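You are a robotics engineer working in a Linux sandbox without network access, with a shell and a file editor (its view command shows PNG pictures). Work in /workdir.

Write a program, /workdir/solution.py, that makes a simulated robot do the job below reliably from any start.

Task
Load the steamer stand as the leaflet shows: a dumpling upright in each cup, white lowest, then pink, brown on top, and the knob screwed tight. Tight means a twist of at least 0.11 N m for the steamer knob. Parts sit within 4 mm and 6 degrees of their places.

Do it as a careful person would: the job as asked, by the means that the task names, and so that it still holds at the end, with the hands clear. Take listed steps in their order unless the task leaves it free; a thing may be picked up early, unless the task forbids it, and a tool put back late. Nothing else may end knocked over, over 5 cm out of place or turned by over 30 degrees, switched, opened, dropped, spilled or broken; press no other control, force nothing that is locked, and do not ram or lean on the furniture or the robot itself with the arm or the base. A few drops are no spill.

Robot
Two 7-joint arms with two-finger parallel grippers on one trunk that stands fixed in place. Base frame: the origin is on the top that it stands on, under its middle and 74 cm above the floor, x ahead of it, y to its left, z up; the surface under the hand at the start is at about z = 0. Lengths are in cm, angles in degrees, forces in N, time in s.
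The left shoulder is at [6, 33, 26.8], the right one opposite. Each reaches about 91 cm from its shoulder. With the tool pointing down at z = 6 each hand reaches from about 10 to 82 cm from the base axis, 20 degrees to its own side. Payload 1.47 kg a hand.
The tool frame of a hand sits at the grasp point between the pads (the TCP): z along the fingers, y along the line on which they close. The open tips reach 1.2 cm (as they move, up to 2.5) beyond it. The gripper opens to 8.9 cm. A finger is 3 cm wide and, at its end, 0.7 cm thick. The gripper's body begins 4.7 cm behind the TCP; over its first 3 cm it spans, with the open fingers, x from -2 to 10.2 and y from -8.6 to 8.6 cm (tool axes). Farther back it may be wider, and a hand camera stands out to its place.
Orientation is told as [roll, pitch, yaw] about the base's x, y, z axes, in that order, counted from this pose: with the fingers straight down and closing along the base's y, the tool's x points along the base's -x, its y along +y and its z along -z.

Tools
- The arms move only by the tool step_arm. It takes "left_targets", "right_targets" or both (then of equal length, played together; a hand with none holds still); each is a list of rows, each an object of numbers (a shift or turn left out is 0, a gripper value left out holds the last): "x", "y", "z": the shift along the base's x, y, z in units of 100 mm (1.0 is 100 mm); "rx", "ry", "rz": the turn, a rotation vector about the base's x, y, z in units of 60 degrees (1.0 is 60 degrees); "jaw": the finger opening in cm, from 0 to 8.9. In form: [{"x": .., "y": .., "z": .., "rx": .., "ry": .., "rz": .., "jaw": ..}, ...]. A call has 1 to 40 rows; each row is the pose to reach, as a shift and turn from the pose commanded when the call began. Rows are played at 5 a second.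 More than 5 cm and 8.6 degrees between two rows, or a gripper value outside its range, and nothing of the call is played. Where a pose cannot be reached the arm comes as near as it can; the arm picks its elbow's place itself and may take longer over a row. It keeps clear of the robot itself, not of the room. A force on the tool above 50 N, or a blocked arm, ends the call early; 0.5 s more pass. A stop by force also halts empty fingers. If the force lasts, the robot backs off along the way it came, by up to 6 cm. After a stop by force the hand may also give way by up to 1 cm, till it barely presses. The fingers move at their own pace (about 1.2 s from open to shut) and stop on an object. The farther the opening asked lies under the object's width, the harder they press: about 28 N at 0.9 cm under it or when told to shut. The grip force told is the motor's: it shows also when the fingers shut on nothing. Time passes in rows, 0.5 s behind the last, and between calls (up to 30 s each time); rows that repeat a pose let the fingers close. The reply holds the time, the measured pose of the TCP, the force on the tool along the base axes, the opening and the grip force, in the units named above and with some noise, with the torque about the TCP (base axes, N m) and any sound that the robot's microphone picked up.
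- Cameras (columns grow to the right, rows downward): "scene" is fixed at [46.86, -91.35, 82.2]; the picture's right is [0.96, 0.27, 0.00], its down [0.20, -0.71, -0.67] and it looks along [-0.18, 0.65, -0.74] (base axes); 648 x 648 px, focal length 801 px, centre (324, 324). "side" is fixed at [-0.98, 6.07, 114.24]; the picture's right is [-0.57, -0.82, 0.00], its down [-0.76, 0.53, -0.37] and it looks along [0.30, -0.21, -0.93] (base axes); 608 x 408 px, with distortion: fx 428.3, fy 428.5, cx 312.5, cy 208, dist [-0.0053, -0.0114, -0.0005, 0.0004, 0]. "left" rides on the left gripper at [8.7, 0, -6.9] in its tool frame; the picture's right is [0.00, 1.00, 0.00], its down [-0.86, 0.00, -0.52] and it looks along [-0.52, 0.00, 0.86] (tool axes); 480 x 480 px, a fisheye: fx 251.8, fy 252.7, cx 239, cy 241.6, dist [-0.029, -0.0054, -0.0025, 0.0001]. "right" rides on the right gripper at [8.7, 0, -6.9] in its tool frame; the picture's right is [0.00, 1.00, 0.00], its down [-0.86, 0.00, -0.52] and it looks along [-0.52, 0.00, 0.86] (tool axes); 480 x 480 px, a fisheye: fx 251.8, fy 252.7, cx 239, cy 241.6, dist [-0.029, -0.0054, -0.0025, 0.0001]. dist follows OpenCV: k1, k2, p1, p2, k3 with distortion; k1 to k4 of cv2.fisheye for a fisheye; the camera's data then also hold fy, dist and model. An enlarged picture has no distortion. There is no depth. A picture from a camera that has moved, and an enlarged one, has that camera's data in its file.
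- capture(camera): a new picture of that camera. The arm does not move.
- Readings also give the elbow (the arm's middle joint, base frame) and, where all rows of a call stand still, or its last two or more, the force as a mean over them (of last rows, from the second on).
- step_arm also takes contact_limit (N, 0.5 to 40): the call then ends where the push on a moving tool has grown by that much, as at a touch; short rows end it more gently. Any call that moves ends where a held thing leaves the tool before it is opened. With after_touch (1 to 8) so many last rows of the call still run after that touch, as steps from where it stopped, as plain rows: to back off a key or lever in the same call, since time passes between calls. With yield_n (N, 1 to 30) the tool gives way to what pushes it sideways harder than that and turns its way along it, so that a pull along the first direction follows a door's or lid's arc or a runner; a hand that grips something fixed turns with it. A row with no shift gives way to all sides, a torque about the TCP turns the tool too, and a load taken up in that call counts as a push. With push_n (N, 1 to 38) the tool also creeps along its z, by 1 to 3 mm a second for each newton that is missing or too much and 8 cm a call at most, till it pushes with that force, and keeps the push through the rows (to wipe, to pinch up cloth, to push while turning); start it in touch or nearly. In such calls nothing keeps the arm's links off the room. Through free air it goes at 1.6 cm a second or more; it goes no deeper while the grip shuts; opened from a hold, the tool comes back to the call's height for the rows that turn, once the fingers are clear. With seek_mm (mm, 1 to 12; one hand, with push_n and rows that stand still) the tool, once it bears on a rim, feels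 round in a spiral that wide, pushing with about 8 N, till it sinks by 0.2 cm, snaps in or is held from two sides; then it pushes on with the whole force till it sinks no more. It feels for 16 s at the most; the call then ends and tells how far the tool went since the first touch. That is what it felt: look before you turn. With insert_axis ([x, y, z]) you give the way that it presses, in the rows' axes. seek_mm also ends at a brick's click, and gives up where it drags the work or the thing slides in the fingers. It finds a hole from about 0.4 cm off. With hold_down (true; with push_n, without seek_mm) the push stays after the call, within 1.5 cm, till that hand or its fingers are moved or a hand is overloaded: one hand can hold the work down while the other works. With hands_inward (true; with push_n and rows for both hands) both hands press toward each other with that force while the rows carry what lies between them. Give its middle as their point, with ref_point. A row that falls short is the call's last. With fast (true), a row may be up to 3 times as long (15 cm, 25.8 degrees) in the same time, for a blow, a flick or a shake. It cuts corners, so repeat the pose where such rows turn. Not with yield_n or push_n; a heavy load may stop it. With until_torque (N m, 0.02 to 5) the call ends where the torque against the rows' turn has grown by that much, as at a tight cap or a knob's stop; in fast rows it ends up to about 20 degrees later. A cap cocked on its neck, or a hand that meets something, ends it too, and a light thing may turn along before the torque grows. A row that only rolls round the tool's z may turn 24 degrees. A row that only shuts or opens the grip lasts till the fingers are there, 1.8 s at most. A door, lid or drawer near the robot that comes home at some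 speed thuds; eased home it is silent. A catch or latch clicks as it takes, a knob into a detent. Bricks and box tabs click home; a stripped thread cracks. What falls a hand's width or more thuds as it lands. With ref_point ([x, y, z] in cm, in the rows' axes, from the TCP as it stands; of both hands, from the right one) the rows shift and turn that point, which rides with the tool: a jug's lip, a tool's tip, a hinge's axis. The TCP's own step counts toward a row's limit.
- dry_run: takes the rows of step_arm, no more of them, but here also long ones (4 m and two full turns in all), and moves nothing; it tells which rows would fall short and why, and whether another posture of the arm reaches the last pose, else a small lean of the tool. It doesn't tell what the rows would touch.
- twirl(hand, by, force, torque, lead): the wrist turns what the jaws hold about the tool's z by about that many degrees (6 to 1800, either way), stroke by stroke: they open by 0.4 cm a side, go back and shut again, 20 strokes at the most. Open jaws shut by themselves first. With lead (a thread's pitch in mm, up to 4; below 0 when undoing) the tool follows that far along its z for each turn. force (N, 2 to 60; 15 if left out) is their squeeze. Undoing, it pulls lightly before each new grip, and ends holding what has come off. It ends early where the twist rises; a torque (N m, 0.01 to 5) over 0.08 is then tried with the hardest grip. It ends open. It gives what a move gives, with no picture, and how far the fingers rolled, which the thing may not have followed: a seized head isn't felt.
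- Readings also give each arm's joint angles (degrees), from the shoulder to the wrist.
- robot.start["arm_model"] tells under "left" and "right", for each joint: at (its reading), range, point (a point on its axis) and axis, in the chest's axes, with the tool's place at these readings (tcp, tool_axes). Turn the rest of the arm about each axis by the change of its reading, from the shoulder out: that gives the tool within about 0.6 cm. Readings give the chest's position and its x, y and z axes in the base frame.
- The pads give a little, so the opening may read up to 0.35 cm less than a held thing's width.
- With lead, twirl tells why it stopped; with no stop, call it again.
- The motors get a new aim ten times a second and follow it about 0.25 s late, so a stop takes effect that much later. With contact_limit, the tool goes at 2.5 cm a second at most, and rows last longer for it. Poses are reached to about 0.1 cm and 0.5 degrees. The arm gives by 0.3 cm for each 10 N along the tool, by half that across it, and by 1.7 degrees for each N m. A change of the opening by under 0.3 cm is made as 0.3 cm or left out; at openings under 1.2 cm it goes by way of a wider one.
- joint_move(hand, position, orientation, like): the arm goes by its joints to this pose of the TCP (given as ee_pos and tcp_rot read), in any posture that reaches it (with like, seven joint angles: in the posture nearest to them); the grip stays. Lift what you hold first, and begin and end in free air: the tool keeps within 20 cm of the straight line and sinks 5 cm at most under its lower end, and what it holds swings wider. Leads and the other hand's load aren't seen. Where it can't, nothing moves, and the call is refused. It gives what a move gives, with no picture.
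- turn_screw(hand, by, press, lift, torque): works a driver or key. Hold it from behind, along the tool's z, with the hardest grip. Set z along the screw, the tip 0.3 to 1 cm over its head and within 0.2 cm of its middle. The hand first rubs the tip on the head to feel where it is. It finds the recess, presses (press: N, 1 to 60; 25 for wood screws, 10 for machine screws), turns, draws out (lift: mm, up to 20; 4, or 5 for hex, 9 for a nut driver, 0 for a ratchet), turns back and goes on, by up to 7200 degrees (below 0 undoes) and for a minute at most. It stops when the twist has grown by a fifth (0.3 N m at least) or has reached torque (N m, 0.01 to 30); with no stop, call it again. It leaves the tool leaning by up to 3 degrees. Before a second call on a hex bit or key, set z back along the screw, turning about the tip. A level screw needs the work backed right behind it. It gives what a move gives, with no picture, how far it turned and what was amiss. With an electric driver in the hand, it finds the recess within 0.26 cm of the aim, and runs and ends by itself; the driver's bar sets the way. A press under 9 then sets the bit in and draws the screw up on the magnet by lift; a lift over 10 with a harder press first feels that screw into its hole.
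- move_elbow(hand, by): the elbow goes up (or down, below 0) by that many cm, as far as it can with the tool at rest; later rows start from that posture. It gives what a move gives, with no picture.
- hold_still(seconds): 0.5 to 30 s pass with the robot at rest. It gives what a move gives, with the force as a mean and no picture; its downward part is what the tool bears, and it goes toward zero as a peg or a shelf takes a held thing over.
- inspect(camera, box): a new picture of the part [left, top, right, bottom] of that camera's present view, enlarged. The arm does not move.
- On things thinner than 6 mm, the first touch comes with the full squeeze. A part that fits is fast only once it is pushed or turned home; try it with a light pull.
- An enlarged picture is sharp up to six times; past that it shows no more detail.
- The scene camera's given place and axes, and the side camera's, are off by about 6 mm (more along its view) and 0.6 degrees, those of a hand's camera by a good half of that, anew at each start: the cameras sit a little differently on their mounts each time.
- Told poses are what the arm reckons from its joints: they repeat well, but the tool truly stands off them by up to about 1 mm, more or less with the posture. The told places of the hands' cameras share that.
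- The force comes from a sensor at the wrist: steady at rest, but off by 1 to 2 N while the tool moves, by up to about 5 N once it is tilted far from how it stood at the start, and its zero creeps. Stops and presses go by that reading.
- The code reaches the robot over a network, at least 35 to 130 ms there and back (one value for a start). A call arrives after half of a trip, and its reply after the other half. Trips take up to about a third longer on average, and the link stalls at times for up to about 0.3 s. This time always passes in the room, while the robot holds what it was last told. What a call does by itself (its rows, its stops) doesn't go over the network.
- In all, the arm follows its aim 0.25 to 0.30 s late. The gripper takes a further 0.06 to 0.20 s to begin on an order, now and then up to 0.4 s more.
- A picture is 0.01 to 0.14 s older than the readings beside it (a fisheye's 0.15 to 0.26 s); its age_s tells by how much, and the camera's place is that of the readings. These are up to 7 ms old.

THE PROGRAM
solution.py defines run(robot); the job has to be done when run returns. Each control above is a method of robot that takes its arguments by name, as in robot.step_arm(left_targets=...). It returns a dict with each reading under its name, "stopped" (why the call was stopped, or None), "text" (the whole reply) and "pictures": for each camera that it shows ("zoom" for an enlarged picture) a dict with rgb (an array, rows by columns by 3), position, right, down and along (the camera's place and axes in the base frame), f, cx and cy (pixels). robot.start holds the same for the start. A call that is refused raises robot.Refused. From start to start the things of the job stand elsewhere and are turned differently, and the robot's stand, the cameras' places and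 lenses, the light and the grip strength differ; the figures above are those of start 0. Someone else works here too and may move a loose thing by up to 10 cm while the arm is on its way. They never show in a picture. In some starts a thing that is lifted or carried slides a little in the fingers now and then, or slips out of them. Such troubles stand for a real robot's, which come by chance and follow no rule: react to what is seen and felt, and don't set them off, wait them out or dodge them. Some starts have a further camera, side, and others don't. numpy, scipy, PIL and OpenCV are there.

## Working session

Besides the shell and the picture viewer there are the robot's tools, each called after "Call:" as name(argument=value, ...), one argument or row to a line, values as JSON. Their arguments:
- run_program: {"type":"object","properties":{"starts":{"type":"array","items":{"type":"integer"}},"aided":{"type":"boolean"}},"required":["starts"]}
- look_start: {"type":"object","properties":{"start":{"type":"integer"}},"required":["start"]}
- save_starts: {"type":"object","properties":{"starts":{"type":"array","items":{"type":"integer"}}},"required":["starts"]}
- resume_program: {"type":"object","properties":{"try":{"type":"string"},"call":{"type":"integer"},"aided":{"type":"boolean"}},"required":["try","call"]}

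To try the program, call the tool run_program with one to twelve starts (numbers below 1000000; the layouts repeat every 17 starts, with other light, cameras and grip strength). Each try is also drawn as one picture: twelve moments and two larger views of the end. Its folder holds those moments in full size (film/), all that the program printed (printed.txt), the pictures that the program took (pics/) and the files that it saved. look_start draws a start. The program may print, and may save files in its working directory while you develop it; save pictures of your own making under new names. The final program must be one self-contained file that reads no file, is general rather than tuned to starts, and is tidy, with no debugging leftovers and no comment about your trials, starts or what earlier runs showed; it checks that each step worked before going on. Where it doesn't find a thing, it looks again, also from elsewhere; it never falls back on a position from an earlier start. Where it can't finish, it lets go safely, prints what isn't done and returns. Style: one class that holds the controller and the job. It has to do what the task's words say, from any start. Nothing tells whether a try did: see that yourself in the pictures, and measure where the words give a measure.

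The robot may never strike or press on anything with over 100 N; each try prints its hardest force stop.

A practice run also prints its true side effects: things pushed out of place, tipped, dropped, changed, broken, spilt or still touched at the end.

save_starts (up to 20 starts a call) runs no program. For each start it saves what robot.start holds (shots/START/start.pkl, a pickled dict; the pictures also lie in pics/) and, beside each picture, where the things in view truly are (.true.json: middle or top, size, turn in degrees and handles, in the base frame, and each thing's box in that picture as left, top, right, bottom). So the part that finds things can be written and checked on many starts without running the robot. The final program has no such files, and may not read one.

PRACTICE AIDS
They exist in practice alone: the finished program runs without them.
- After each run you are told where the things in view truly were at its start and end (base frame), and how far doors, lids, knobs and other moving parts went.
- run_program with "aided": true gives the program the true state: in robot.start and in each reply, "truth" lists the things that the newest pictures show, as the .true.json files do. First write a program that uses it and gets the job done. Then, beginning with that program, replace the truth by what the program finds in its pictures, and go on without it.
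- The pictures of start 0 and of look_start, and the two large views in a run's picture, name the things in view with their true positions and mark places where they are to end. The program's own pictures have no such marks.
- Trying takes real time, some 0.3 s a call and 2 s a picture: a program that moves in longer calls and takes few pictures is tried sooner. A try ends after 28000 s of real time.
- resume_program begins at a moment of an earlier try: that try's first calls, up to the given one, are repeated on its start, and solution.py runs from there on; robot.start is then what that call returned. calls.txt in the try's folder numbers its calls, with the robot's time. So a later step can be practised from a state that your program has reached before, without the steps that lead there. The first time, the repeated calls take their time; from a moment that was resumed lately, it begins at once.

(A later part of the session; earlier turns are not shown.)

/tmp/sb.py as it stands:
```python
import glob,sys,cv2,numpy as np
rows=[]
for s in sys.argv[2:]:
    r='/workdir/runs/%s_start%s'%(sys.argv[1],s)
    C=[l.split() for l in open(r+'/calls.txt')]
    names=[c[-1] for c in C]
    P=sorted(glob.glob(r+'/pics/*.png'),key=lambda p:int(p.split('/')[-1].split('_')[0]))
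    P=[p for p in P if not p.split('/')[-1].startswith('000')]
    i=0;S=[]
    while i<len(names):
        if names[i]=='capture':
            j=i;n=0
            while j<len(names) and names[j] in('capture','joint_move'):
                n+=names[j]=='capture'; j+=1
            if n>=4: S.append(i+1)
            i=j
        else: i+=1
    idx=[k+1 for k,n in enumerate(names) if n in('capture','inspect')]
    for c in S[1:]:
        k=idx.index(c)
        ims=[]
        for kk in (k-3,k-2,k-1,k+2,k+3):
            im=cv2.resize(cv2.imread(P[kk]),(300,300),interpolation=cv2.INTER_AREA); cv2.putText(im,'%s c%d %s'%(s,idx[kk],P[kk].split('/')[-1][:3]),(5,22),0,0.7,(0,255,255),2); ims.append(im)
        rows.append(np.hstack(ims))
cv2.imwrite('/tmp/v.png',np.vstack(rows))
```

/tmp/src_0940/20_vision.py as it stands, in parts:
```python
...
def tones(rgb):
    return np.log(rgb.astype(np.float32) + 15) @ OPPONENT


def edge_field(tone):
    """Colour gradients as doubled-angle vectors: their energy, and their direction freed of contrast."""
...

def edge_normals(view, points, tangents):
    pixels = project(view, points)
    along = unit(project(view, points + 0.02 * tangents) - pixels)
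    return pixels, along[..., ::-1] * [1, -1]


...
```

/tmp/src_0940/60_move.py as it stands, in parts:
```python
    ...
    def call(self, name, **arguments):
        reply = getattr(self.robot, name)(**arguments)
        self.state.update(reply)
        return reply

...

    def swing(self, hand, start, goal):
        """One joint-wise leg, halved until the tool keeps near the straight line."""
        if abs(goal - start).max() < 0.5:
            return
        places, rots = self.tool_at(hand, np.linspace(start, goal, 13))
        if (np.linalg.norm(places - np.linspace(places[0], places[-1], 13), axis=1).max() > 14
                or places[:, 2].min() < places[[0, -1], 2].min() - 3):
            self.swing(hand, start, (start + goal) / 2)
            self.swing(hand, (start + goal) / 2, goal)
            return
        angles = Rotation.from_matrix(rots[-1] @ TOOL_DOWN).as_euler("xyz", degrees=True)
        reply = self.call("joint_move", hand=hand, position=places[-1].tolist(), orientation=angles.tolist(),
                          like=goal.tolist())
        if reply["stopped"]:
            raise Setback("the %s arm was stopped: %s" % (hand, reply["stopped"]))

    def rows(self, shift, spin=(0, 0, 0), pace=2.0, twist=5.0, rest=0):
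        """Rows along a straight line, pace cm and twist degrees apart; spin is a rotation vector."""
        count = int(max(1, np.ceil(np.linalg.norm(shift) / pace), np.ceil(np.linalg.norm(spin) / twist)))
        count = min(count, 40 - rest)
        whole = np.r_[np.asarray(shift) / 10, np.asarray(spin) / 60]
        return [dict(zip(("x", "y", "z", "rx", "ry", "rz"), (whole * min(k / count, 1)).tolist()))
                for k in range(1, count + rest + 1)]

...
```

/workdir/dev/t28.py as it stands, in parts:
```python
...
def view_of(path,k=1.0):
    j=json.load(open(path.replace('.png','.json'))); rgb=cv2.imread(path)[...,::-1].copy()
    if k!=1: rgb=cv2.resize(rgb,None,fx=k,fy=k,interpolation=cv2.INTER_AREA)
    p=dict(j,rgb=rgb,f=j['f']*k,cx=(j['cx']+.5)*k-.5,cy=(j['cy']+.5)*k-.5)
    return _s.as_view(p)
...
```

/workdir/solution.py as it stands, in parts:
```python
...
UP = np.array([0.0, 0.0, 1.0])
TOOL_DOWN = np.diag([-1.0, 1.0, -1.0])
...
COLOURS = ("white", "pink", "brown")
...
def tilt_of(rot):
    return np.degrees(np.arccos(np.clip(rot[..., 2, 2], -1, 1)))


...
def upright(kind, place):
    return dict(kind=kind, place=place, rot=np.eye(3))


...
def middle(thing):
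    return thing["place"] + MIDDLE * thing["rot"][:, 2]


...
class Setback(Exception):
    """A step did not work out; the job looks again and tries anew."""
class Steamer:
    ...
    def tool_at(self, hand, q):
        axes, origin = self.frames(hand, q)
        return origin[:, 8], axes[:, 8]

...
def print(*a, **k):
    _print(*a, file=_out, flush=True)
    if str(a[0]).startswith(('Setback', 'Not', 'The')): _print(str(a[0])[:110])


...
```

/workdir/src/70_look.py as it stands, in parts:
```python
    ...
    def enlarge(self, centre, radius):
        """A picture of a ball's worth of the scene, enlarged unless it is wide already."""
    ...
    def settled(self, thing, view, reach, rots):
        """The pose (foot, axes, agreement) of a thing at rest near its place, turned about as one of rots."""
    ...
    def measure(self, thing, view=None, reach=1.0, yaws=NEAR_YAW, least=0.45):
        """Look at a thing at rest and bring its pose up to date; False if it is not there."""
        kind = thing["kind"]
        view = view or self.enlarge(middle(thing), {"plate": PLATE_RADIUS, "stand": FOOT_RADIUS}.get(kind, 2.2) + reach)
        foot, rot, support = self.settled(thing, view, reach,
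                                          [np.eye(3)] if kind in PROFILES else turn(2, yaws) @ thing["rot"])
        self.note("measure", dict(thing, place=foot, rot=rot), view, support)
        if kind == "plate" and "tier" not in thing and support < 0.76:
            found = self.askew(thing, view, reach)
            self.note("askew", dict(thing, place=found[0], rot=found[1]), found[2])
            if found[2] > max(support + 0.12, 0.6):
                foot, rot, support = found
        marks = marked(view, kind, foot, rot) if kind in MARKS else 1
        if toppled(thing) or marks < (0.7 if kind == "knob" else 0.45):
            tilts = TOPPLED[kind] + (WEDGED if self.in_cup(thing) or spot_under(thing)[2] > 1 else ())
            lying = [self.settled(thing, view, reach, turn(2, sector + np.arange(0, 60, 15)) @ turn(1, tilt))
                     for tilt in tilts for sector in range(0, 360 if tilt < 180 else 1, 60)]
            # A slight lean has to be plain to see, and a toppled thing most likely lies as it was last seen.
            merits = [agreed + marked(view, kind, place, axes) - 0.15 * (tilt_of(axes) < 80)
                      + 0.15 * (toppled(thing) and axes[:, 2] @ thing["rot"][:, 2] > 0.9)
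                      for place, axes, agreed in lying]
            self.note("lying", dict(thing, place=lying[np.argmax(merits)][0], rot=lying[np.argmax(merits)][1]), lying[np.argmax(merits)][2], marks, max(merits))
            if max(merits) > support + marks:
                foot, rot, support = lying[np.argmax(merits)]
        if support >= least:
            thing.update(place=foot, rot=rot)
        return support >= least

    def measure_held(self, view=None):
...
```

```bash
cd /workdir && python - <<'E'
def sub(f,a,b):
    s=open(f).read(); assert s.count(a)==1,(f,a); open(f,'w').write(s.replace(a,b))
s=open('src/60_move.py').read()
old=s[s.index('    def swing('):s.index('    def rows(')]
sub('src/60_move.py',old,'''    def swing(self, hand, start, goal):
        """One joint-wise leg, halved where the tool would stray from the straight line or a long one is refused."""
        length = abs(goal - start).max()
        if length < 0.5:
            return
        places, rots = self.tool_at(hand, np.linspace(start, goal, 13))
        if (np.linalg.norm(places - np.linspace(places[0], places[-1], 13), axis=1).max() < 14
                and places[:, 2].min() > places[[0, -1], 2].min() - 3):
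            angles = Rotation.from_matrix(rots[-1] @ TOOL_DOWN).as_euler("xyz", degrees=True)
            try:
                reply = self.call("joint_move", hand=hand, position=places[-1].tolist(), orientation=angles.tolist(),
                                  like=goal.tolist())
                if reply["stopped"]:
                    raise Setback("the %s arm was stopped: %s" % (hand, reply["stopped"]))
                return
            except self.robot.Refused:
                if length < 90:
                    raise
        self.swing(hand, start, (start + goal) / 2)
        self.swing(hand, (start + goal) / 2, goal)

''')
sub('src/20_vision.py','''def edge_normals(''','''def halved(view):
    """A view at half its size, where soft edges stand out better."""
    rgb = cv2.resize(view["rgb"], None, fx=0.5, fy=0.5, interpolation=cv2.INTER_AREA)
    return dict(view, rgb=rgb, focal=view["focal"] / 2, centre=view["centre"] / 2 - 0.25, **edge_field(tones(rgb)))


def edge_normals(''')
sub('src/70_look.py','''        kind = thing["kind"]
        view = view or self.enlarge(middle(thing)''','''        kind, close_up = thing["kind"], view is None
        view = view or self.enlarge(middle(thing)''')
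sub('src/70_look.py','''                foot, rot, support = lying[np.argmax(merits)]
''','''                foot, rot, support = lying[np.argmax(merits)]
        elif close_up and kind in COLOURS and support < 0.55:
            # The pleats are plain, but in the shade the outline is faint.
            foot, rot, support = self.settled(thing, halved(view), reach, [np.eye(3)])
''')
E
cat > dev/t32.py <<'E'
exec(open('/workdir/dev/t28.py').read().split("if __name__")[0])
for a in '68/136 68/139 68/172 68/174 68/209 68/211 69/202 69/204 69/238 69/241 71/101 - 62/280 65/108 67/168 71/103 68/581'.split():
    if a=='-': print('empty'); continue
    n,p=a.split('/'); v=_s.v=view_of(f'runs/048_start{n}/pics/{p}_zoom.png'); _s.notes=[]
    ray=np.r_[(239.5-v['centre'])/v['focal'],1]@v['axes']; c=v['place']+ray*(1.4-v['place'][2])/ray[2]
    t=upright('white',c-1.4*UP); _s.things=[t]
    print(a,_s.measure(t,reach=0.8),t['place'],'tilt %.0f first %.2f'%(tilt_of(t['rot']),_s.notes[0][3]))
E
python dev/t32.py && python dev/final.py && cp solution.py dev/final_v3.py && diff dev/final_v2.py solution.py; awk 'length>120' solution.py | wc -l
```

```text
68/136 True [ 30.59 -56.76   0.  ] tilt 0 first 0.62
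68/139 True [ 30.6  -56.83   0.  ] tilt 0 first 0.46
68/172 True [ 30.57 -56.74   0.  ] tilt 0 first 0.58
68/174 True [ 30.57 -56.79   0.  ] tilt 0 first 0.46
68/209 True [ 30.57 -56.74   0.  ] tilt 0 first 0.57
68/211 True [ 30.63 -56.84   0.  ] tilt 0 first 0.47
69/202 True [ 57.7  -63.03   0.  ] tilt 0 first 0.45
69/204 True [ 57.77 -63.08   0.  ] tilt 0 first 0.36
69/238 True [ 57.75 -63.     0.  ] tilt 0 first 0.47
69/241 True [ 57.7  -63.05   0.  ] tilt 0 first 0.48
71/101 True [ 46.16 -29.67   0.  ] tilt 0 first 0.75
empty
62/280 False [ 28.98 -54.6    0.  ] tilt 0 first 0.20
65/108 False [  4.88 -54.76   0.  ] tilt 0 first 0.10
67/168 False [ 49.08 -61.5    0.  ] tilt 0 first 0.17
71/103 False [ 46.34 -29.54   0.  ] tilt 0 first 0.12
68/581 False [ 19.68 -48.61   0.  ] tilt 0 first 0.29
1930 lines
348a349,354
> def halved(view):
>     """A view at half its size, where soft edges stand out better."""
>     rgb = cv2.resize(view["rgb"], None, fx=0.5, fy=0.5, interpolation=cv2.INTER_AREA)
>     return dict(view, rgb=rgb, focal=view["focal"] / 2, centre=view["centre"] / 2 - 0.25, **edge_field(tones(rgb)))
> 
> 
827,828c833,835
<         """One joint-wise leg, halved until the tool keeps near the straight line."""
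<         if abs(goal - start).max() < 0.5:
---
>         """One joint-wise leg, halved where the tool would stray from the straight line or a long one is refused."""
>         length = abs(goal - start).max()
>         if length < 0.5:
831,840c838,851
<         if (np.linalg.norm(places - np.linspace(places[0], places[-1], 13), axis=1).max() > 14
<                 or places[:, 2].min() < places[[0, -1], 2].min() - 3):
<             self.swing(hand, start, (start + goal) / 2)
<             self.swing(hand, (start + goal) / 2, goal)
<             return
<         angles = Rotation.from_matrix(rots[-1] @ TOOL_DOWN).as_euler("xyz", degrees=True)
<         reply = self.call("joint_move", hand=hand, position=places[-1].tolist(), orientation=angles.tolist(),
<                           like=goal.tolist())
<         if reply["stopped"]:
<             raise Setback("the %s arm was stopped: %s" % (hand, reply["stopped"]))
---
>         if (np.linalg.norm(places - np.linspace(places[0], places[-1], 13), axis=1).max() < 14
>                 and places[:, 2].min() > places[[0, -1], 2].min() - 3):
>             angles = Rotation.from_matrix(rots[-1] @ TOOL_DOWN).as_euler("xyz", degrees=True)
>             try:
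>                 reply = self.call("joint_move", hand=hand, position=places[-1].tolist(), orientation=angles.tolist(),
>                                   like=goal.tolist())
>                 if reply["stopped"]:
>                     raise Setback("the %s arm was stopped: %s" % (hand, reply["stopped"]))
>                 return
>             except self.robot.Refused:
>                 if length < 90:
>                     raise
>         self.swing(hand, start, (start + goal) / 2)
>         self.swing(hand, (start + goal) / 2, goal)
1031c1042
<         kind = thing["kind"]
---
>         kind, close_up = thing["kind"], view is None
1049a1061,1063
>         elif close_up and kind in COLOURS and support < 0.55:
>             # The pleats are plain, but in the shade the outline is faint.
>             foot, rot, support = self.settled(thing, halved(view), reach, [np.eye(3)])
0
```

Call:
run_program(
  starts=[72,73,74,75,76,77,80,82,83,85,86,87],
)

```text
start 72: the program ran to its end; ended at 1054 s after 774 calls; force stops 0; side effects: none; picture: runs/051_start72/film.png
truly, at the start (base frame, cm): steamer stand middle [14.7, -15.1, 8.1], turned 65.0 degrees; steamer plate middle [16.9, 4.0, 2.3], turned -7.0 degrees; white dumpling middle [16.8, -37.4, 1.6], turned 137.0 degrees; white dumpling middle [8.0, -63.5, 1.6], turned 72.0 degrees; white dumpling middle [52.5, -58.1, 1.6], turned -82.0 degrees; white dumpling middle [32.6, -27.0, 1.6], turned 12.0 degrees; steamer plate middle [52.1, 8.3, 2.3], turned -89.0 degrees; pink dumpling middle [54.0, -65.5, 1.6], turned -81.0 degrees; pink dumpling middle [23.4, -27.8, 1.6], turned -59.0 degrees; pink dumpling middle [39.5, -31.4, 1.6], turned -73.0 degrees; pink dumpling middle [28.2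, -20.0, 1.6], turned 9.0 degrees; steamer plate middle [43.7, -12.2, 2.3], turned -55.0 degrees; brown dumpling middle [58.6, -54.5, 1.6], turned 94.0 degrees; brown dumpling middle [41.4, -49.6, 2.0], turned -160.0 degrees; brown dumpling middle [30.9, -65.6, 1.6], turned 34.0 degrees; brown dumpling middle [39.5, -56.8, 2.0], turned 86.0 degrees
truly, at the end (base frame, cm): steamer stand middle [14.9, -14.7, 8.1], turned 52.0 degrees; steamer plate middle [14.9, -14.7, 3.5], turned 15.0 degrees; white dumpling middle [10.4, -16.1, 3.1], turned -53.0 degrees; white dumpling middle [19.5, -13.6, 3.1], turned 121.0 degrees; white dumpling middle [13.7, -10.1, 3.1], turned 114.0 degrees; steamer plate middle [14.9, -14.7, 12.7], turned 108.0 degrees; pink dumpling middle [15.8, -19.3, 7.7], turned -173.0 degrees; pink dumpling middle [13.8, -10.1, 7.7], turned -24.0 degrees; pink dumpling middle [10.4, -15.9, 7.7], turned 55.0 degrees; pink dumpling middle [19.5, -13.6, 7.7], turned 33.0 degrees; steamer plate middle [14.9, -14.7, 8.1], turned -76.0 degrees; brown dumpling middle [13.5, -10.3, 12.3], turned -132.0 degrees; brown dumpling middle [10.4, -16.2, 12.3], turned -56.0 degrees; brown dumpling middle [19.3, -13.3, 12.3], turned 16.0 degrees; brown dumpling middle [16.3, -19.2, 12.3], turned 114.0 degrees; steamer knob middle [14.9, -14.7, 16.3], turned -177.0 degrees
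Setback: the hand was stopped: stopped in row 5 (right hand): the held thing left the tool; the commanded pose is now the measured one.
Setback: the brown dumpling is not where it was.
The steamer stand is loaded, and its knob is tightened to 0.27 N m.

start 73: the program ran to its end; ended at 876 s after 698 calls; force stops 0; side effects: none; picture: runs/051_start73/film.png
truly, at the start (base frame, cm): steamer stand middle [14.3, -14.3, 8.1], turned -95.0 degrees; steamer plate middle [21.0, 10.1, 2.3], turned -69.0 degrees; white dumpling middle [16.6, -44.6, 1.6], turned -122.0 degrees; white dumpling middle [46.5, -26.8, 1.6], turned 49.0 degrees; white dumpling middle [37.9, -22.1, 1.6], turned -176.0 degrees; white dumpling middle [38.2, -43.0, 2.0], turned 131.0 degrees; steamer plate middle [45.8, 15.7, 2.3], turned -79.0 degrees; pink dumpling middle [38.4, -56.8, 1.6], turned -126.0 degrees; pink dumpling middle [19.7, -26.7, 1.6], turned -91.0 degrees; pink dumpling middle [39.7, -36.5, 2.0], turned -14.0 degrees; pink dumpling middle [29.7, -19.5, 1.6], turned 129.0 degrees; steamer plate middle [44.1, -3.7, 2.3], turned -43.0 degrees; brown dumpling middle [30.8, -37.0, 2.0], turned -135.0 degrees; brown dumpling middle [29.8, -56.0, 1.6], turned -161.0 degrees; brown dumpling middle [27.7, -25.5, 1.6], turned -93.0 degrees; brown dumpling middle [55.2, -43.0, 1.6], turned 42.0 degrees
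truly, at the end (base frame, cm): steamer stand middle [14.3, -14.4, 8.1], turned -102.0 degrees; steamer plate middle [14.4, -14.4, 3.5], turned -67.0 degrees; white dumpling middle [12.6, -10.0, 3.1], turned -19.0 degrees; white dumpling middle [10.1, -16.3, 3.1], turned 126.0 degrees; white dumpling middle [18.7, -12.5, 3.1], turned -141.0 degrees; white dumpling middle [16.2, -18.8, 3.1], turned 130.0 degrees; steamer plate middle [14.3, -14.4, 12.7], turned 114.0 degrees; pink dumpling middle [18.6, -12.4, 7.7], turned -164.0 degrees; pink dumpling middle [12.6, -9.8, 7.7], turned -31.0 degrees; pink dumpling middle [16.2, -18.7, 7.7], turned -85.0 degrees; pink dumpling middle [10.0, -16.2, 7.7], turned 168.0 degrees; steamer plate middle [14.4, -14.3, 8.1], turned 23.0 degrees; brown dumpling middle [16.2, -18.5, 12.3], turned -137.0 degrees; brown dumpling middle [18.5, -12.5, 12.3], turned 160.0 degrees; brown dumpling middle [10.0, -16.4, 12.3], turned -45.0 degrees; brown dumpling middle [12.4, -10.1, 12.3], turned 116.0 degrees
The steamer stand is loaded, and its knob is tightened to 0.29 N m.

start 74: the program ran to its end; ended at 879 s after 696 calls; force stops 0; side effects: none; picture: runs/051_start74/film.png
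truly, at the start (base frame, cm): steamer stand middle [21.1, -15.1, 8.1], turned -140.0 degrees; steamer plate middle [22.9, 15.3, 2.3], turned -76.0 degrees; white dumpling middle [12.1, -41.9, 1.6], turned 85.0 degrees; white dumpling middle [48.8, -30.0, 1.6], turned 132.0 degrees; white dumpling middle [37.0, -20.1, 1.6], turned 162.0 degrees; white dumpling middle [32.6, -38.7, 2.0], turned -119.0 degrees; steamer plate middle [50.3, 16.6, 2.3], turned -83.0 degrees; pink dumpling middle [38.9, -38.8, 2.0], turned -173.0 degrees; pink dumpling middle [25.0, -41.1, 2.0], turned -166.0 degrees; pink dumpling middle [40.5, -27.5, 1.6], turned -32.0 degrees; pink dumpling middle [55.5, -52.8, 1.6], turned 128.0 degrees; steamer plate middle [42.1, -4.4, 2.3], turned 6.0 degrees; brown dumpling middle [8.1, -16.6, 1.6], turned 77.0 degrees; brown dumpling middle [39.9, -56.2, 1.6], turned -173.0 degrees; brown dumpling middle [61.8, -46.2, 1.6], turned 85.0 degrees; brown dumpling middle [44.6, -50.9, 2.0], turned 163.0 degrees
truly, at the end (base frame, cm): steamer stand middle [20.9, -15.1, 8.1], turned -143.0 degrees; steamer plate middle [20.9, -15.1, 8.1], turned -4.0 degrees; white dumpling middle [20.7, -19.8, 3.1], turned -144.0 degrees; white dumpling middle [25.7, -15.3, 3.1], turned -150.0 degrees; white dumpling middle [21.3, -10.3, 3.1], turned -110.0 degrees; steamer plate middle [20.9, -15.1, 12.7], turned 175.0 degrees; pink dumpling middle [20.5, -19.7, 7.7], turned -177.0 degrees; pink dumpling middle [16.2, -14.7, 7.7], turned -76.0 degrees; pink dumpling middle [21.2, -10.4, 7.7], turned 18.0 degrees; pink dumpling middle [25.5, -15.5, 7.7], turned 122.0 degrees; steamer plate middle [20.9, -15.1, 3.5], turned -3.0 degrees; brown dumpling middle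 [20.4, -19.7, 12.3], turned -37.0 degrees; brown dumpling middle [21.2, -10.5, 12.3], turned 180.0 degrees; brown dumpling middle [16.3, -14.7, 12.3], turned 28.0 degrees; brown dumpling middle [25.5, -15.4, 12.3], turned 109.0 degrees; steamer knob middle [20.9, -15.1, 16.3], turned -78.0 degrees
The steamer stand is loaded, and its knob is tightened to 0.30 N m.

start 75: the program ran to its end; ended at 920 s after 712 calls; force stops 0; side effects: none; picture: runs/051_start75/film.png
truly, at the start (base frame, cm): steamer stand middle [21.6, -29.6, 8.1], turned 129.0 degrees; steamer plate middle [22.0, -8.8, 2.3], turned -7.0 degrees; white dumpling middle [7.1, -50.1, 1.6], turned -145.0 degrees; white dumpling middle [48.4, -65.9, 2.0], turned 61.0 degrees; white dumpling middle [35.0, -38.3, 1.6], turned -150.0 degrees; white dumpling middle [39.0, -75.4, 1.6], turned -54.0 degrees; steamer plate middle [49.5, -2.8, 2.3], turned -81.0 degrees; pink dumpling middle [34.8, -44.9, 1.6], turned 67.0 degrees; pink dumpling middle [52.5, -60.0, 1.6], turned -69.0 degrees; pink dumpling middle [46.8, -38.9, 1.6], turned -89.0 degrees; pink dumpling middle [13.8, -63.4, 1.6], turned 35.0 degrees; steamer plate middle [44.7, -22.9, 2.3], turned -54.0 degrees; brown dumpling middle [11.7, -72.1, 1.6], turned -121.0 degrees; brown dumpling middle [48.2, -54.2, 2.0], turned 23.0 degrees; brown dumpling middle [43.0, -53.8, 2.0], turned -99.0 degrees; brown dumpling middle [56.2, -67.5, 1.6], turned -9.0 degrees
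truly, at the end (base frame, cm): steamer stand middle [23.1, -28.9, 8.1], turned 57.0 degrees; steamer plate middle [23.1, -28.9, 3.5], turned -101.0 degrees; white dumpling middle [23.9, -24.3, 3.1], turned -58.0 degrees; white dumpling middle [18.4, -28.0, 3.1], turned -134.0 degrees; white dumpling middle [27.7, -29.8, 3.1], turned -160.0 degrees; white dumpling middle [22.1, -33.4, 3.1], turned 165.0 degrees; steamer plate middle [23.0, -28.9, 12.7], turned -101.0 degrees; pink dumpling middle [22.3, -33.4, 7.7], turned -10.0 degrees; pink dumpling middle [18.5, -28.2, 7.7], turned -4.0 degrees; pink dumpling middle [27.7, -29.7, 7.7], turned -99.0 degrees; pink dumpling middle [23.9, -24.3, 7.7], turned 121.0 degrees; steamer plate middle [23.0, -28.9, 8.1], turned 170.0 degrees; brown dumpling middle [18.5, -28.1, 12.3], turned 144.0 degrees; brown dumpling middle [23.9, -24.3, 12.3], turned 66.0 degrees; brown dumpling middle [27.6, -29.8, 12.3], turned -170.0 degrees; brown dumpling middle [22.2, -33.4, 12.3], turned 45.0 degrees
The steamer stand is loaded, and its knob is tightened to 0.41 N m.

start 76: the program ran to its end; ended at 1038 s after 800 calls; force stops 0; side effects: none; picture: runs/051_start76/film.png
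truly, at the start (base frame, cm): steamer stand middle [29.1, -31.2, 8.1], turned -89.0 degrees; steamer plate middle [15.4, -12.7, 2.3], turned 179.0 degrees; white dumpling middle [27.6, -43.8, 1.6], turned -121.0 degrees; white dumpling middle [42.3, -37.3, 1.6], turned -171.0 degrees; white dumpling middle [48.1, -61.5, 2.0], turned 103.0 degrees; white dumpling middle [9.8, -60.6, 1.6], turned 60.0 degrees; steamer plate middle [48.8, -3.2, 2.3], turned -77.0 degrees; pink dumpling middle [48.6, -55.3, 2.0], turned 98.0 degrees; pink dumpling middle [27.4, -76.7, 1.6], turned 108.0 degrees; pink dumpling middle [19.1, -46.1, 1.6], turned 6.0 degrees; pink dumpling middle [7.7, -50.3, 1.6], turned -73.0 degrees; steamer plate middle [45.5, -22.2, 2.3], turned -50.0 degrees; brown dumpling middle [28.7, -62.4, 2.0], turned 165.0 degrees; brown dumpling middle [56.0, -62.0, 1.6], turned 57.0 degrees; brown dumpling middle [34.6, -59.0, 2.0], turned -22.0 degrees; brown dumpling middle [48.6, -37.5, 1.6], turned -111.0 degrees
truly, at the end (base frame, cm): steamer stand middle [29.2, -30.9, 8.1], turned -95.0 degrees; steamer plate middle [29.2, -31.0, 8.1], turned 134.0 degrees; white dumpling middle [32.3, -34.4, 3.1], turned -71.0 degrees; white dumpling middle [32.6, -27.6, 3.1], turned -141.0 degrees; white dumpling middle [25.8, -34.2, 3.1], turned -128.0 degrees; steamer plate middle [29.2, -31.0, 12.7], turned -47.0 degrees; pink dumpling middle [25.9, -27.6, 7.7], turned -126.0 degrees; pink dumpling middle [25.9, -34.2, 7.7], turned -33.0 degrees; pink dumpling middle [32.5, -34.3, 7.7], turned 45.0 degrees; pink dumpling middle [32.6, -27.8, 7.7], turned 4.0 degrees; steamer plate middle [29.2, -31.0, 3.5], turned -137.0 degrees; brown dumpling middle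 [25.8, -34.0, 12.3], turned 174.0 degrees; brown dumpling middle [32.4, -34.4, 12.3], turned 108.0 degrees; brown dumpling middle [26.1, -27.6, 12.3], turned -6.0 degrees; brown dumpling middle [32.7, -27.7, 12.3], turned -46.0 degrees; steamer knob middle [29.2, -30.9, 16.3], turned 162.0 degrees
Setback: the plate is not where it was.
Setback: the hand was stopped: stopped in row 7 (right hand): the held thing left the tool; the commanded pose is now the measured one.
Setback: the hand was stopped: stopped in row 5 (right hand): the held thing left the tool; the commanded pose is now the measured one.
The steamer stand is loaded, and its knob is tightened to 0.30 N m.

start 77: the program ran to its end; ended at 922 s after 712 calls; force stops 0; side effects: none; picture: runs/051_start77/film.png
truly, at the start (base frame, cm): steamer stand middle [23.6, -27.2, 8.1], turned -63.0 degrees; steamer plate middle [17.3, -6.3, 2.3], turned 87.0 degrees; white dumpling middle [44.9, -60.9, 2.0], turned -32.0 degrees; white dumpling middle [40.7, -70.8, 2.0], turned -102.0 degrees; white dumpling middle [31.0, -46.3, 1.6], turned -5.0 degrees; white dumpling middle [42.1, -38.2, 1.6], turned -44.0 degrees; steamer plate middle [47.7, -3.5, 2.3], turned -70.0 degrees; pink dumpling middle [10.4, -42.1, 1.6], turned -33.0 degrees; pink dumpling middle [49.7, -41.6, 1.6], turned 153.0 degrees; pink dumpling middle [58.3, -63.7, 1.6], turned 179.0 degrees; pink dumpling middle [26.0, -70.2, 2.0], turned 139.0 degrees; steamer plate middle [45.5, -22.2, 2.3], turned -50.0 degrees; brown dumpling middle [31.6, -40.7, 1.6], turned 179.0 degrees; brown dumpling middle [32.5, -58.9, 2.0], turned 115.0 degrees; brown dumpling middle [38.4, -62.1, 2.0], turned 128.0 degrees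; brown dumpling middle [34.2, -75.9, 1.6], turned 163.0 degrees
truly, at the end (base frame, cm): steamer stand middle [23.8, -26.9, 8.1], turned -72.0 degrees; steamer plate middle [23.8, -26.9, 3.5], turned 156.0 degrees; white dumpling middle [28.0, -28.7, 3.1], turned 2.0 degrees; white dumpling middle [25.7, -22.7, 3.1], turned -78.0 degrees; white dumpling middle [19.5, -25.0, 3.1], turned 152.0 degrees; white dumpling middle [21.8, -31.1, 3.1], turned -67.0 degrees; steamer plate middle [23.8, -26.9, 12.7], turned -24.0 degrees; pink dumpling middle [28.1, -29.0, 7.7], turned 7.0 degrees; pink dumpling middle [25.6, -22.6, 7.7], turned -88.0 degrees; pink dumpling middle [21.9, -31.0, 7.7], turned -87.0 degrees; pink dumpling middle [19.4, -25.0, 7.7], turned 70.0 degrees; steamer plate middle [23.8, -26.9, 8.1], turned -114.0 degrees; brown dumpling middle [25.5, -22.6, 12.3], turned -129.0 degrees; brown dumpling middle [19.4, -25.0, 12.3], turned 165.0 degrees; brown dumpling middle [21.9, -31.2, 12.3], turned 136.0 degrees; brown dumpling middle [27.9, -28.8, 12.3], turned 82.0 degrees
Setback: the knob is not where it was.
The steamer stand is loaded, and its knob is tightened to 0.32 N m.

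start 80: the program ran to its end; ended at 1007 s after 732 calls; force stops 0; side effects: none; picture: runs/051_start80/film.png
truly, at the start (base frame, cm): steamer stand middle [19.0, -27.1, 8.1], turned -93.0 degrees; steamer plate middle [21.1, -6.8, 2.3], turned -119.0 degrees; white dumpling middle [24.3, -56.4, 2.0], turned 155.0 degrees; white dumpling middle [3.5, -56.0, 1.6], turned -110.0 degrees; white dumpling middle [31.3, -75.5, 1.6], turned -95.0 degrees; white dumpling middle [22.7, -38.0, 1.6], turned -25.0 degrees; steamer plate middle [44.4, -3.2, 2.3], turned -97.0 degrees; pink dumpling middle [56.8, -62.0, 1.6], turned -172.0 degrees; pink dumpling middle [44.2, -45.0, 1.6], turned -60.0 degrees; pink dumpling middle [19.9, -48.2, 1.6], turned 5.0 degrees; pink dumpling middle [27.1, -69.7, 2.0], turned -41.0 degrees; steamer plate middle [45.5, -22.2, 2.3], turned -50.0 degrees; brown dumpling middle [29.9, -44.3, 1.6], turned 42.0 degrees; brown dumpling middle [40.5, -68.5, 2.0], turned -27.0 degrees; brown dumpling middle [33.5, -62.0, 2.0], turned -102.0 degrees; brown dumpling middle [40.3, -62.2, 2.0], turned 60.0 degrees
truly, at the end (base frame, cm): steamer stand middle [21.4, -25.6, 8.1], turned -101.0 degrees; steamer plate middle [21.3, -25.6, 3.5], turned -113.0 degrees; white dumpling middle [17.0, -23.8, 3.1], turned -37.0 degrees; white dumpling middle [19.7, -30.1, 3.1], turned -63.0 degrees; white dumpling middle [25.6, -27.4, 3.1], turned -158.0 degrees; white dumpling middle [23.1, -21.3, 3.1], turned 49.0 degrees; steamer plate middle [21.4, -25.6, 12.7], turned -112.0 degrees; pink dumpling middle [25.6, -27.3, 7.7], turned -75.0 degrees; pink dumpling middle [16.9, -24.0, 7.7], turned 38.0 degrees;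 pink dumpling middle [23.1, -21.2, 7.7], turned 84.0 degrees; pink dumpling middle [19.7, -29.9, 7.7], turned -145.0 degrees; steamer plate middle [21.4, -25.6, 8.1], turned -22.0 degrees; brown dumpling middle [23.1, -21.4, 12.3], turned 64.0 degrees; brown dumpling middle [25.7, -27.5, 12.3], turned -78.0 degrees; brown dumpling middle [16.9, -24.0, 12.3], turned -4.0 degrees; brown dumpling middle [19.6, -30.0, 12.3], turned 111.0 degrees
Setback: the plate is not where it was.
The steamer stand is loaded, and its knob is tightened to 0.23 N m.

start 82: the program ran to its end; ended at 878 s after 688 calls; force stops 0; side effects: none; picture: runs/051_start82/film.png
truly, at the start (base frame, cm): steamer stand middle [23.3, -35.1, 8.1], turned 101.0 degrees; steamer plate middle [18.0, -7.7, 2.3], turned 46.0 degrees; white dumpling middle [27.3, -69.8, 2.0], turned 179.0 degrees; white dumpling middle [10.7, -46.9, 1.6], turned 20.0 degrees; white dumpling middle [31.2, -77.0, 1.6], turned -141.0 degrees; white dumpling middle [5.3, -54.6, 1.6], turned 102.0 degrees; steamer plate middle [42.0, -5.1, 2.3], turned -54.0 degrees; pink dumpling middle [39.1, -65.2, 2.0], turned -50.0 degrees; pink dumpling middle [42.3, -54.8, 2.0], turned -144.0 degrees; pink dumpling middle [25.3, -47.1, 1.6], turned 103.0 degrees; pink dumpling middle [30.1, -60.5, 2.0], turned -22.0 degrees; steamer plate middle [41.2, -27.5, 2.3], turned 176.0 degrees; brown dumpling middle [62.1, -64.1, 1.6], turned -97.0 degrees; brown dumpling middle [20.5, -56.1, 1.6], turned -152.0 degrees; brown dumpling middle [54.8, -69.1, 1.6], turned -104.0 degrees; brown dumpling middle [45.9, -42.6, 1.6], turned 136.0 degrees
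truly, at the end (base frame, cm): steamer stand middle [23.3, -34.7, 8.1], turned 89.0 degrees; steamer plate middle [23.3, -34.7, 8.1], turned 34.0 degrees; white dumpling middle [25.9, -38.6, 3.1], turned 96.0 degrees; white dumpling middle [27.3, -32.1, 3.1], turned 119.0 degrees; white dumpling middle [19.3, -37.2, 3.1], turned 124.0 degrees; steamer plate middle [23.3, -34.6, 12.7], turned -57.0 degrees; pink dumpling middle [25.8, -38.4, 7.7], turned -47.0 degrees; pink dumpling middle [19.6, -37.2, 7.7], turned 67.0 degrees; pink dumpling middle [27.2, -32.1, 7.7], turned 136.0 degrees; pink dumpling middle [20.7, -30.9, 7.7], turned 74.0 degrees; steamer plate middle [23.3, -34.7, 3.5], turned -147.0 degrees; brown dumpling middle [25.9, -38.6, 12.3], turned -1.0 degrees; brown dumpling middle [27.2, -32.1, 12.3], turned -165.0 degrees; brown dumpling middle [19.3, -37.0, 12.3], turned 10.0 degrees; brown dumpling middle [20.8, -30.6, 12.3], turned 168.0 degrees; steamer knob middle [23.3, -34.7, 16.3], turned 124.0 degrees
The steamer stand is loaded, and its knob is tightened to 0.31 N m.

start 83: the program ran to its end; ended at 1257 s after 985 calls; force stops 0; side effects: none; picture: runs/051_start83/film.png
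truly, at the start (base frame, cm): steamer stand middle [24.1, -12.2, 8.1], turned -45.0 degrees; steamer plate middle [27.3, 7.7, 2.3], turned -90.0 degrees; white dumpling middle [31.9, -30.3, 1.6], turned -29.0 degrees; white dumpling middle [35.6, -36.8, 1.6], turned 141.0 degrees; white dumpling middle [57.0, -64.6, 1.6], turned 147.0 degrees; white dumpling middle [25.7, -58.4, 2.0], turned 13.0 degrees; steamer plate middle [46.3, 6.0, 2.3], turned -93.0 degrees; pink dumpling middle [7.5, -45.3, 1.6], turned 137.0 degrees; pink dumpling middle [43.0, -34.8, 1.6], turned -137.0 degrees; pink dumpling middle [25.5, -30.0, 1.6], turned -29.0 degrees; pink dumpling middle [47.4, -28.7, 1.6], turned -166.0 degrees; steamer plate middle [45.5, -12.2, 2.3], turned -50.0 degrees; brown dumpling middle [37.1, -51.7, 2.0], turned -100.0 degrees; brown dumpling middle [27.6, -51.9, 2.0], turned 11.0 degrees; brown dumpling middle [27.9, -66.2, 1.6], turned 93.0 degrees; brown dumpling middle [41.2, -44.9, 2.0], turned -56.0 degrees
truly, at the end (base frame, cm): steamer stand middle [24.2, -12.7, 8.1], turned 170.0 degrees; steamer plate middle [24.3, -12.7, 3.5], turned -146.0 degrees; white dumpling middle [27.0, -16.7, 3.1], turned -126.0 degrees; white dumpling middle [28.2, -10.2, 3.1], turned 99.0 degrees; white dumpling middle [20.4, -15.4, 3.1], turned 92.0 degrees; white dumpling middle [21.8, -8.7, 3.1], turned -155.0 degrees; steamer plate middle [24.2, -12.7, 12.7], turned -56.0 degrees; pink dumpling middle [28.2, -10.2, 7.7], turned -178.0 degrees; pink dumpling middle [20.3, -15.3, 7.7], turned -153.0 degrees; pink dumpling middle [27.0, -16.5, 7.7], turned 75.0 degrees; steamer plate middle [24.2, -12.7, 8.1], turned 124.0 degrees; brown dumpling middle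 [27.0, -16.5, 12.3], turned 172.0 degrees; brown dumpling middle [20.5, -15.3, 12.3], turned -118.0 degrees; brown dumpling middle [28.1, -10.2, 12.3], turned -76.0 degrees; brown dumpling middle [21.6, -8.9, 12.3], turned 150.0 degrees; steamer knob middle [24.2, -12.7, 16.3], turned -169.0 degrees
Setback: a white dumpling does not stand in its cup.
Setback: the white dumpling is not where it was.
Setback: the white dumpling is not where it was.
Setback: the hand has no way to the white dumpling.
Setback: the hand has no way to the white dumpling.
Setback: the stand is not where it was.
The steamer stand is loaded, and its knob is tightened to 0.26 N m.

start 85: the program ran to its end; ended at 1009 s after 745 calls; force stops 0; side effects: none; picture: runs/051_start85/film.png
truly, at the start (base frame, cm): steamer stand middle [13.7, -10.9, 8.1], turned 18.0 degrees; steamer plate middle [18.6, 13.0, 2.3], turned -64.0 degrees; white dumpling middle [12.8, -22.5, 1.6], turned 114.0 degrees; white dumpling middle [55.4, -48.2, 1.6], turned 118.0 degrees; white dumpling middle [30.7, -56.9, 1.6], turned -24.0 degrees; white dumpling middle [37.8, -35.9, 2.0], turned -145.0 degrees; steamer plate middle [47.7, 16.5, 2.3], turned -70.0 degrees; pink dumpling middle [49.7, -17.5, 1.6], turned 71.0 degrees; pink dumpling middle [27.0, -29.3, 1.6], turned -90.0 degrees; pink dumpling middle [43.8, -22.8, 1.6], turned 77.0 degrees; pink dumpling middle [37.4, -21.6, 1.6], turned -112.0 degrees; steamer plate middle [45.5, -2.2, 2.3], turned -50.0 degrees; brown dumpling middle [29.0, -40.1, 2.0], turned -43.0 degrees; brown dumpling middle [47.2, -44.2, 2.0], turned -29.0 degrees; brown dumpling middle [33.9, -46.2, 2.0], turned -96.0 degrees; brown dumpling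 middle [19.7, -48.8, 1.6], turned -107.0 degrees
truly, at the end (base frame, cm): steamer stand middle [13.9, -10.2, 8.1], turned 11.0 degrees; steamer plate middle [13.9, -10.2, 3.5], turned 10.0 degrees; white dumpling middle [13.1, -5.5, 3.1], turned 67.0 degrees; white dumpling middle [18.5, -9.3, 3.1], turned -170.0 degrees; white dumpling middle [9.2, -11.1, 3.1], turned -88.0 degrees; steamer plate middle [13.9, -10.2, 12.7], turned 9.0 degrees; pink dumpling middle [9.2, -11.1, 7.7], turned 98.0 degrees; pink dumpling middle [14.9, -14.7, 7.7], turned 7.0 degrees; pink dumpling middle [12.8, -5.6, 7.7], turned 111.0 degrees; pink dumpling middle [18.5, -9.2, 7.7], turned -94.0 degrees; steamer plate middle [13.9, -10.2, 8.1], turned -168.0 degrees; brown dumpling middle [13.0, -5.7, 12.3], turned 46.0 degrees; brown dumpling middle [18.4, -9.4, 12.3], turned 7.0 degrees; brown dumpling middle [14.6, -14.7, 12.3], turned -16.0 degrees; brown dumpling middle [9.2, -11.0, 12.3], turned -46.0 degrees; steamer knob middle [13.9, -10.2, 16.3], turned -140.0 degrees
Setback: the right arm was stopped: stopped (right hand): the held thing left the tool; the commanded pose is now the measured one.
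The steamer stand is loaded, and its knob is tightened to 0.29 N m.

start 86: the program ran to its end; ended at 921 s after 731 calls; force stops 0; side effects: none; picture: runs/051_start86/film.png
truly, at the start (base frame, cm): steamer stand middle [21.4, -33.4, 8.1], turned -54.0 degrees; steamer plate middle [12.9, -11.7, 2.3], turned 3.0 degrees; white dumpling middle [17.9, -46.3, 1.6], turned -122.0 degrees; white dumpling middle [7.7, -63.2, 1.6], turned 178.0 degrees; white dumpling middle [57.4, -63.2, 1.6], turned -162.0 degrees; white dumpling middle [28.9, -60.3, 2.0], turned -9.0 degrees; steamer plate middle [42.9, -2.3, 2.3], turned -88.0 degrees; pink dumpling middle [35.3, -60.6, 2.0], turned -102.0 degrees; pink dumpling middle [41.0, -55.5, 2.0], turned -163.0 degrees; pink dumpling middle [27.3, -75.5, 1.6], turned 75.0 degrees; pink dumpling middle [28.5, -65.9, 2.0], turned -58.0 degrees; steamer plate middle [41.8, -27.8, 2.3], turned -87.0 degrees; brown dumpling middle [63.8, -68.4, 1.6], turned 27.0 degrees; brown dumpling middle [38.8, -44.3, 1.6], turned 160.0 degrees; brown dumpling middle [11.8, -54.0, 1.6], turned -171.0 degrees; brown dumpling middle [41.1, -69.9, 2.0], turned -176.0 degrees
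truly, at the end (base frame, cm): steamer stand middle [23.1, -33.7, 8.1], turned -61.0 degrees; steamer plate middle [23.1, -33.6, 8.1], turned -50.0 degrees; white dumpling middle [26.1, -37.3, 3.1], turned -89.0 degrees; white dumpling middle [19.4, -36.8, 3.1], turned -18.0 degrees; white dumpling middle [26.7, -30.6, 3.1], turned 70.0 degrees; steamer plate middle [23.1, -33.7, 12.7], turned -51.0 degrees; pink dumpling middle [26.6, -30.6, 7.7], turned -68.0 degrees; pink dumpling middle [26.2, -37.1, 7.7], turned 92.0 degrees; pink dumpling middle [19.4, -36.5, 7.7], turned -56.0 degrees; pink dumpling middle [20.2, -30.0, 7.7], turned 8.0 degrees; steamer plate middle [23.0, -33.7, 3.5], turned -141.0 degrees; brown dumpling middle [26.1, -37.1, 12.3], turned 149.0 degrees; brown dumpling middle [26.7, -30.6, 12.3], turned -175.0 degrees; brown dumpling middle [20.2, -30.1, 12.3], turned -115.0 degrees; brown dumpling middle [19.5, -36.5, 12.3], turned 90.0 degrees; steamer knob middle [23.1, -33.7, 16.3], turned -158.0 degrees
Setback: the white dumpling is not where it was.
The steamer stand is loaded, and its knob is tightened to 0.24 N m.

start 87: the program ran to its end; ended at 1418 s after 1002 calls; force stops 1, the hardest at 66 N; side effects: none; picture: runs/051_start87/film.png
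truly, at the start (base frame, cm): steamer stand middle [19.5, -10.3, 8.1], turned -56.0 degrees; steamer plate middle [20.3, 11.7, 2.3], turned 172.0 degrees; white dumpling middle [47.3, -15.8, 1.6], turned -60.0 degrees; white dumpling middle [27.6, -37.1, 2.0], turned 50.0 degrees; white dumpling middle [38.1, -26.5, 1.6], turned -162.0 degrees; white dumpling middle [43.5, -48.1, 2.0], turned 128.0 degrees; steamer plate middle [46.2, 16.7, 2.3], turned -81.0 degrees; pink dumpling middle [46.0, -25.5, 1.6], turned -49.0 degrees; pink dumpling middle [33.1, -50.4, 2.0], turned 63.0 degrees; pink dumpling middle [15.5, -24.6, 1.6], turned -152.0 degrees; pink dumpling middle [34.9, -34.1, 2.0], turned 103.0 degrees; steamer plate middle [41.6, -1.7, 2.3], turned -17.0 degrees; brown dumpling middle [28.5, -24.1, 1.6], turned -161.0 degrees; brown dumpling middle [56.7, -56.2, 1.6], turned 116.0 degrees; brown dumpling middle [15.9, -50.4, 1.6], turned -128.0 degrees; brown dumpling middle [40.3, -55.0, 1.6], turned 25.0 degrees
truly, at the end (base frame, cm): steamer stand middle [20.2, -9.9, 8.1], turned -62.0 degrees; steamer plate middle [20.3, -9.8, 3.5], turned 173.0 degrees; white dumpling middle [19.7, -14.3, 3.1], turned -133.0 degrees; white dumpling middle [15.5, -9.3, 3.1], turned 156.0 degrees; white dumpling middle [20.7, -5.2, 3.1], turned -136.0 degrees; white dumpling middle [24.9, -10.4, 3.1], turned 116.0 degrees; steamer plate middle [20.2, -9.8, 12.7], turned -7.0 degrees; pink dumpling middle [20.4, -5.1, 7.7], turned 42.0 degrees; pink dumpling middle [15.5, -9.5, 7.7], turned 59.0 degrees; pink dumpling middle [19.9, -14.4, 7.7], turned 12.0 degrees; pink dumpling middle [24.9, -10.2, 7.7], turned -176.0 degrees; steamer plate middle [20.2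, -9.9, 8.1], turned -94.0 degrees; brown dumpling middle [20.6, -5.3, 12.3], turned -112.0 degrees; brown dumpling middle [24.7, -10.4, 12.3], turned 76.0 degrees; brown dumpling middle [15.5, -9.3, 12.3], turned -36.0 degrees; brown dumpling middle [19.4, -14.5, 12.3], turned -30.0 degrees
Setback: the pink dumpling is not where it was.
Setback: the right arm was stopped: stopped (right hand): the force on the tool passed its limit at 66 N (the readings are from after the stop); the commanded pose is now the measured one.
Setback: the pink dumpling is not where it was.
Setback: the pink dumpling is not where it was.
Setback: the pink dumpling is not where it was.
Setback: the pink dumpling is not where it was.
Setback: the fingers met something on their way to the pink dumpling.
The steamer stand is loaded, and its knob is tightened to 0.27 N m.
```

```bash
cd /workdir && python /tmp/sb.py 051 87 && python -c "
import cv2
im=cv2.imread('/tmp/v.png'); cv2.imwrite('/tmp/v.png',cv2.resize(im,None,fx=0.8,fy=0.8,interpolation=cv2.INTER_AREA))"
```

```text
(no output)
```

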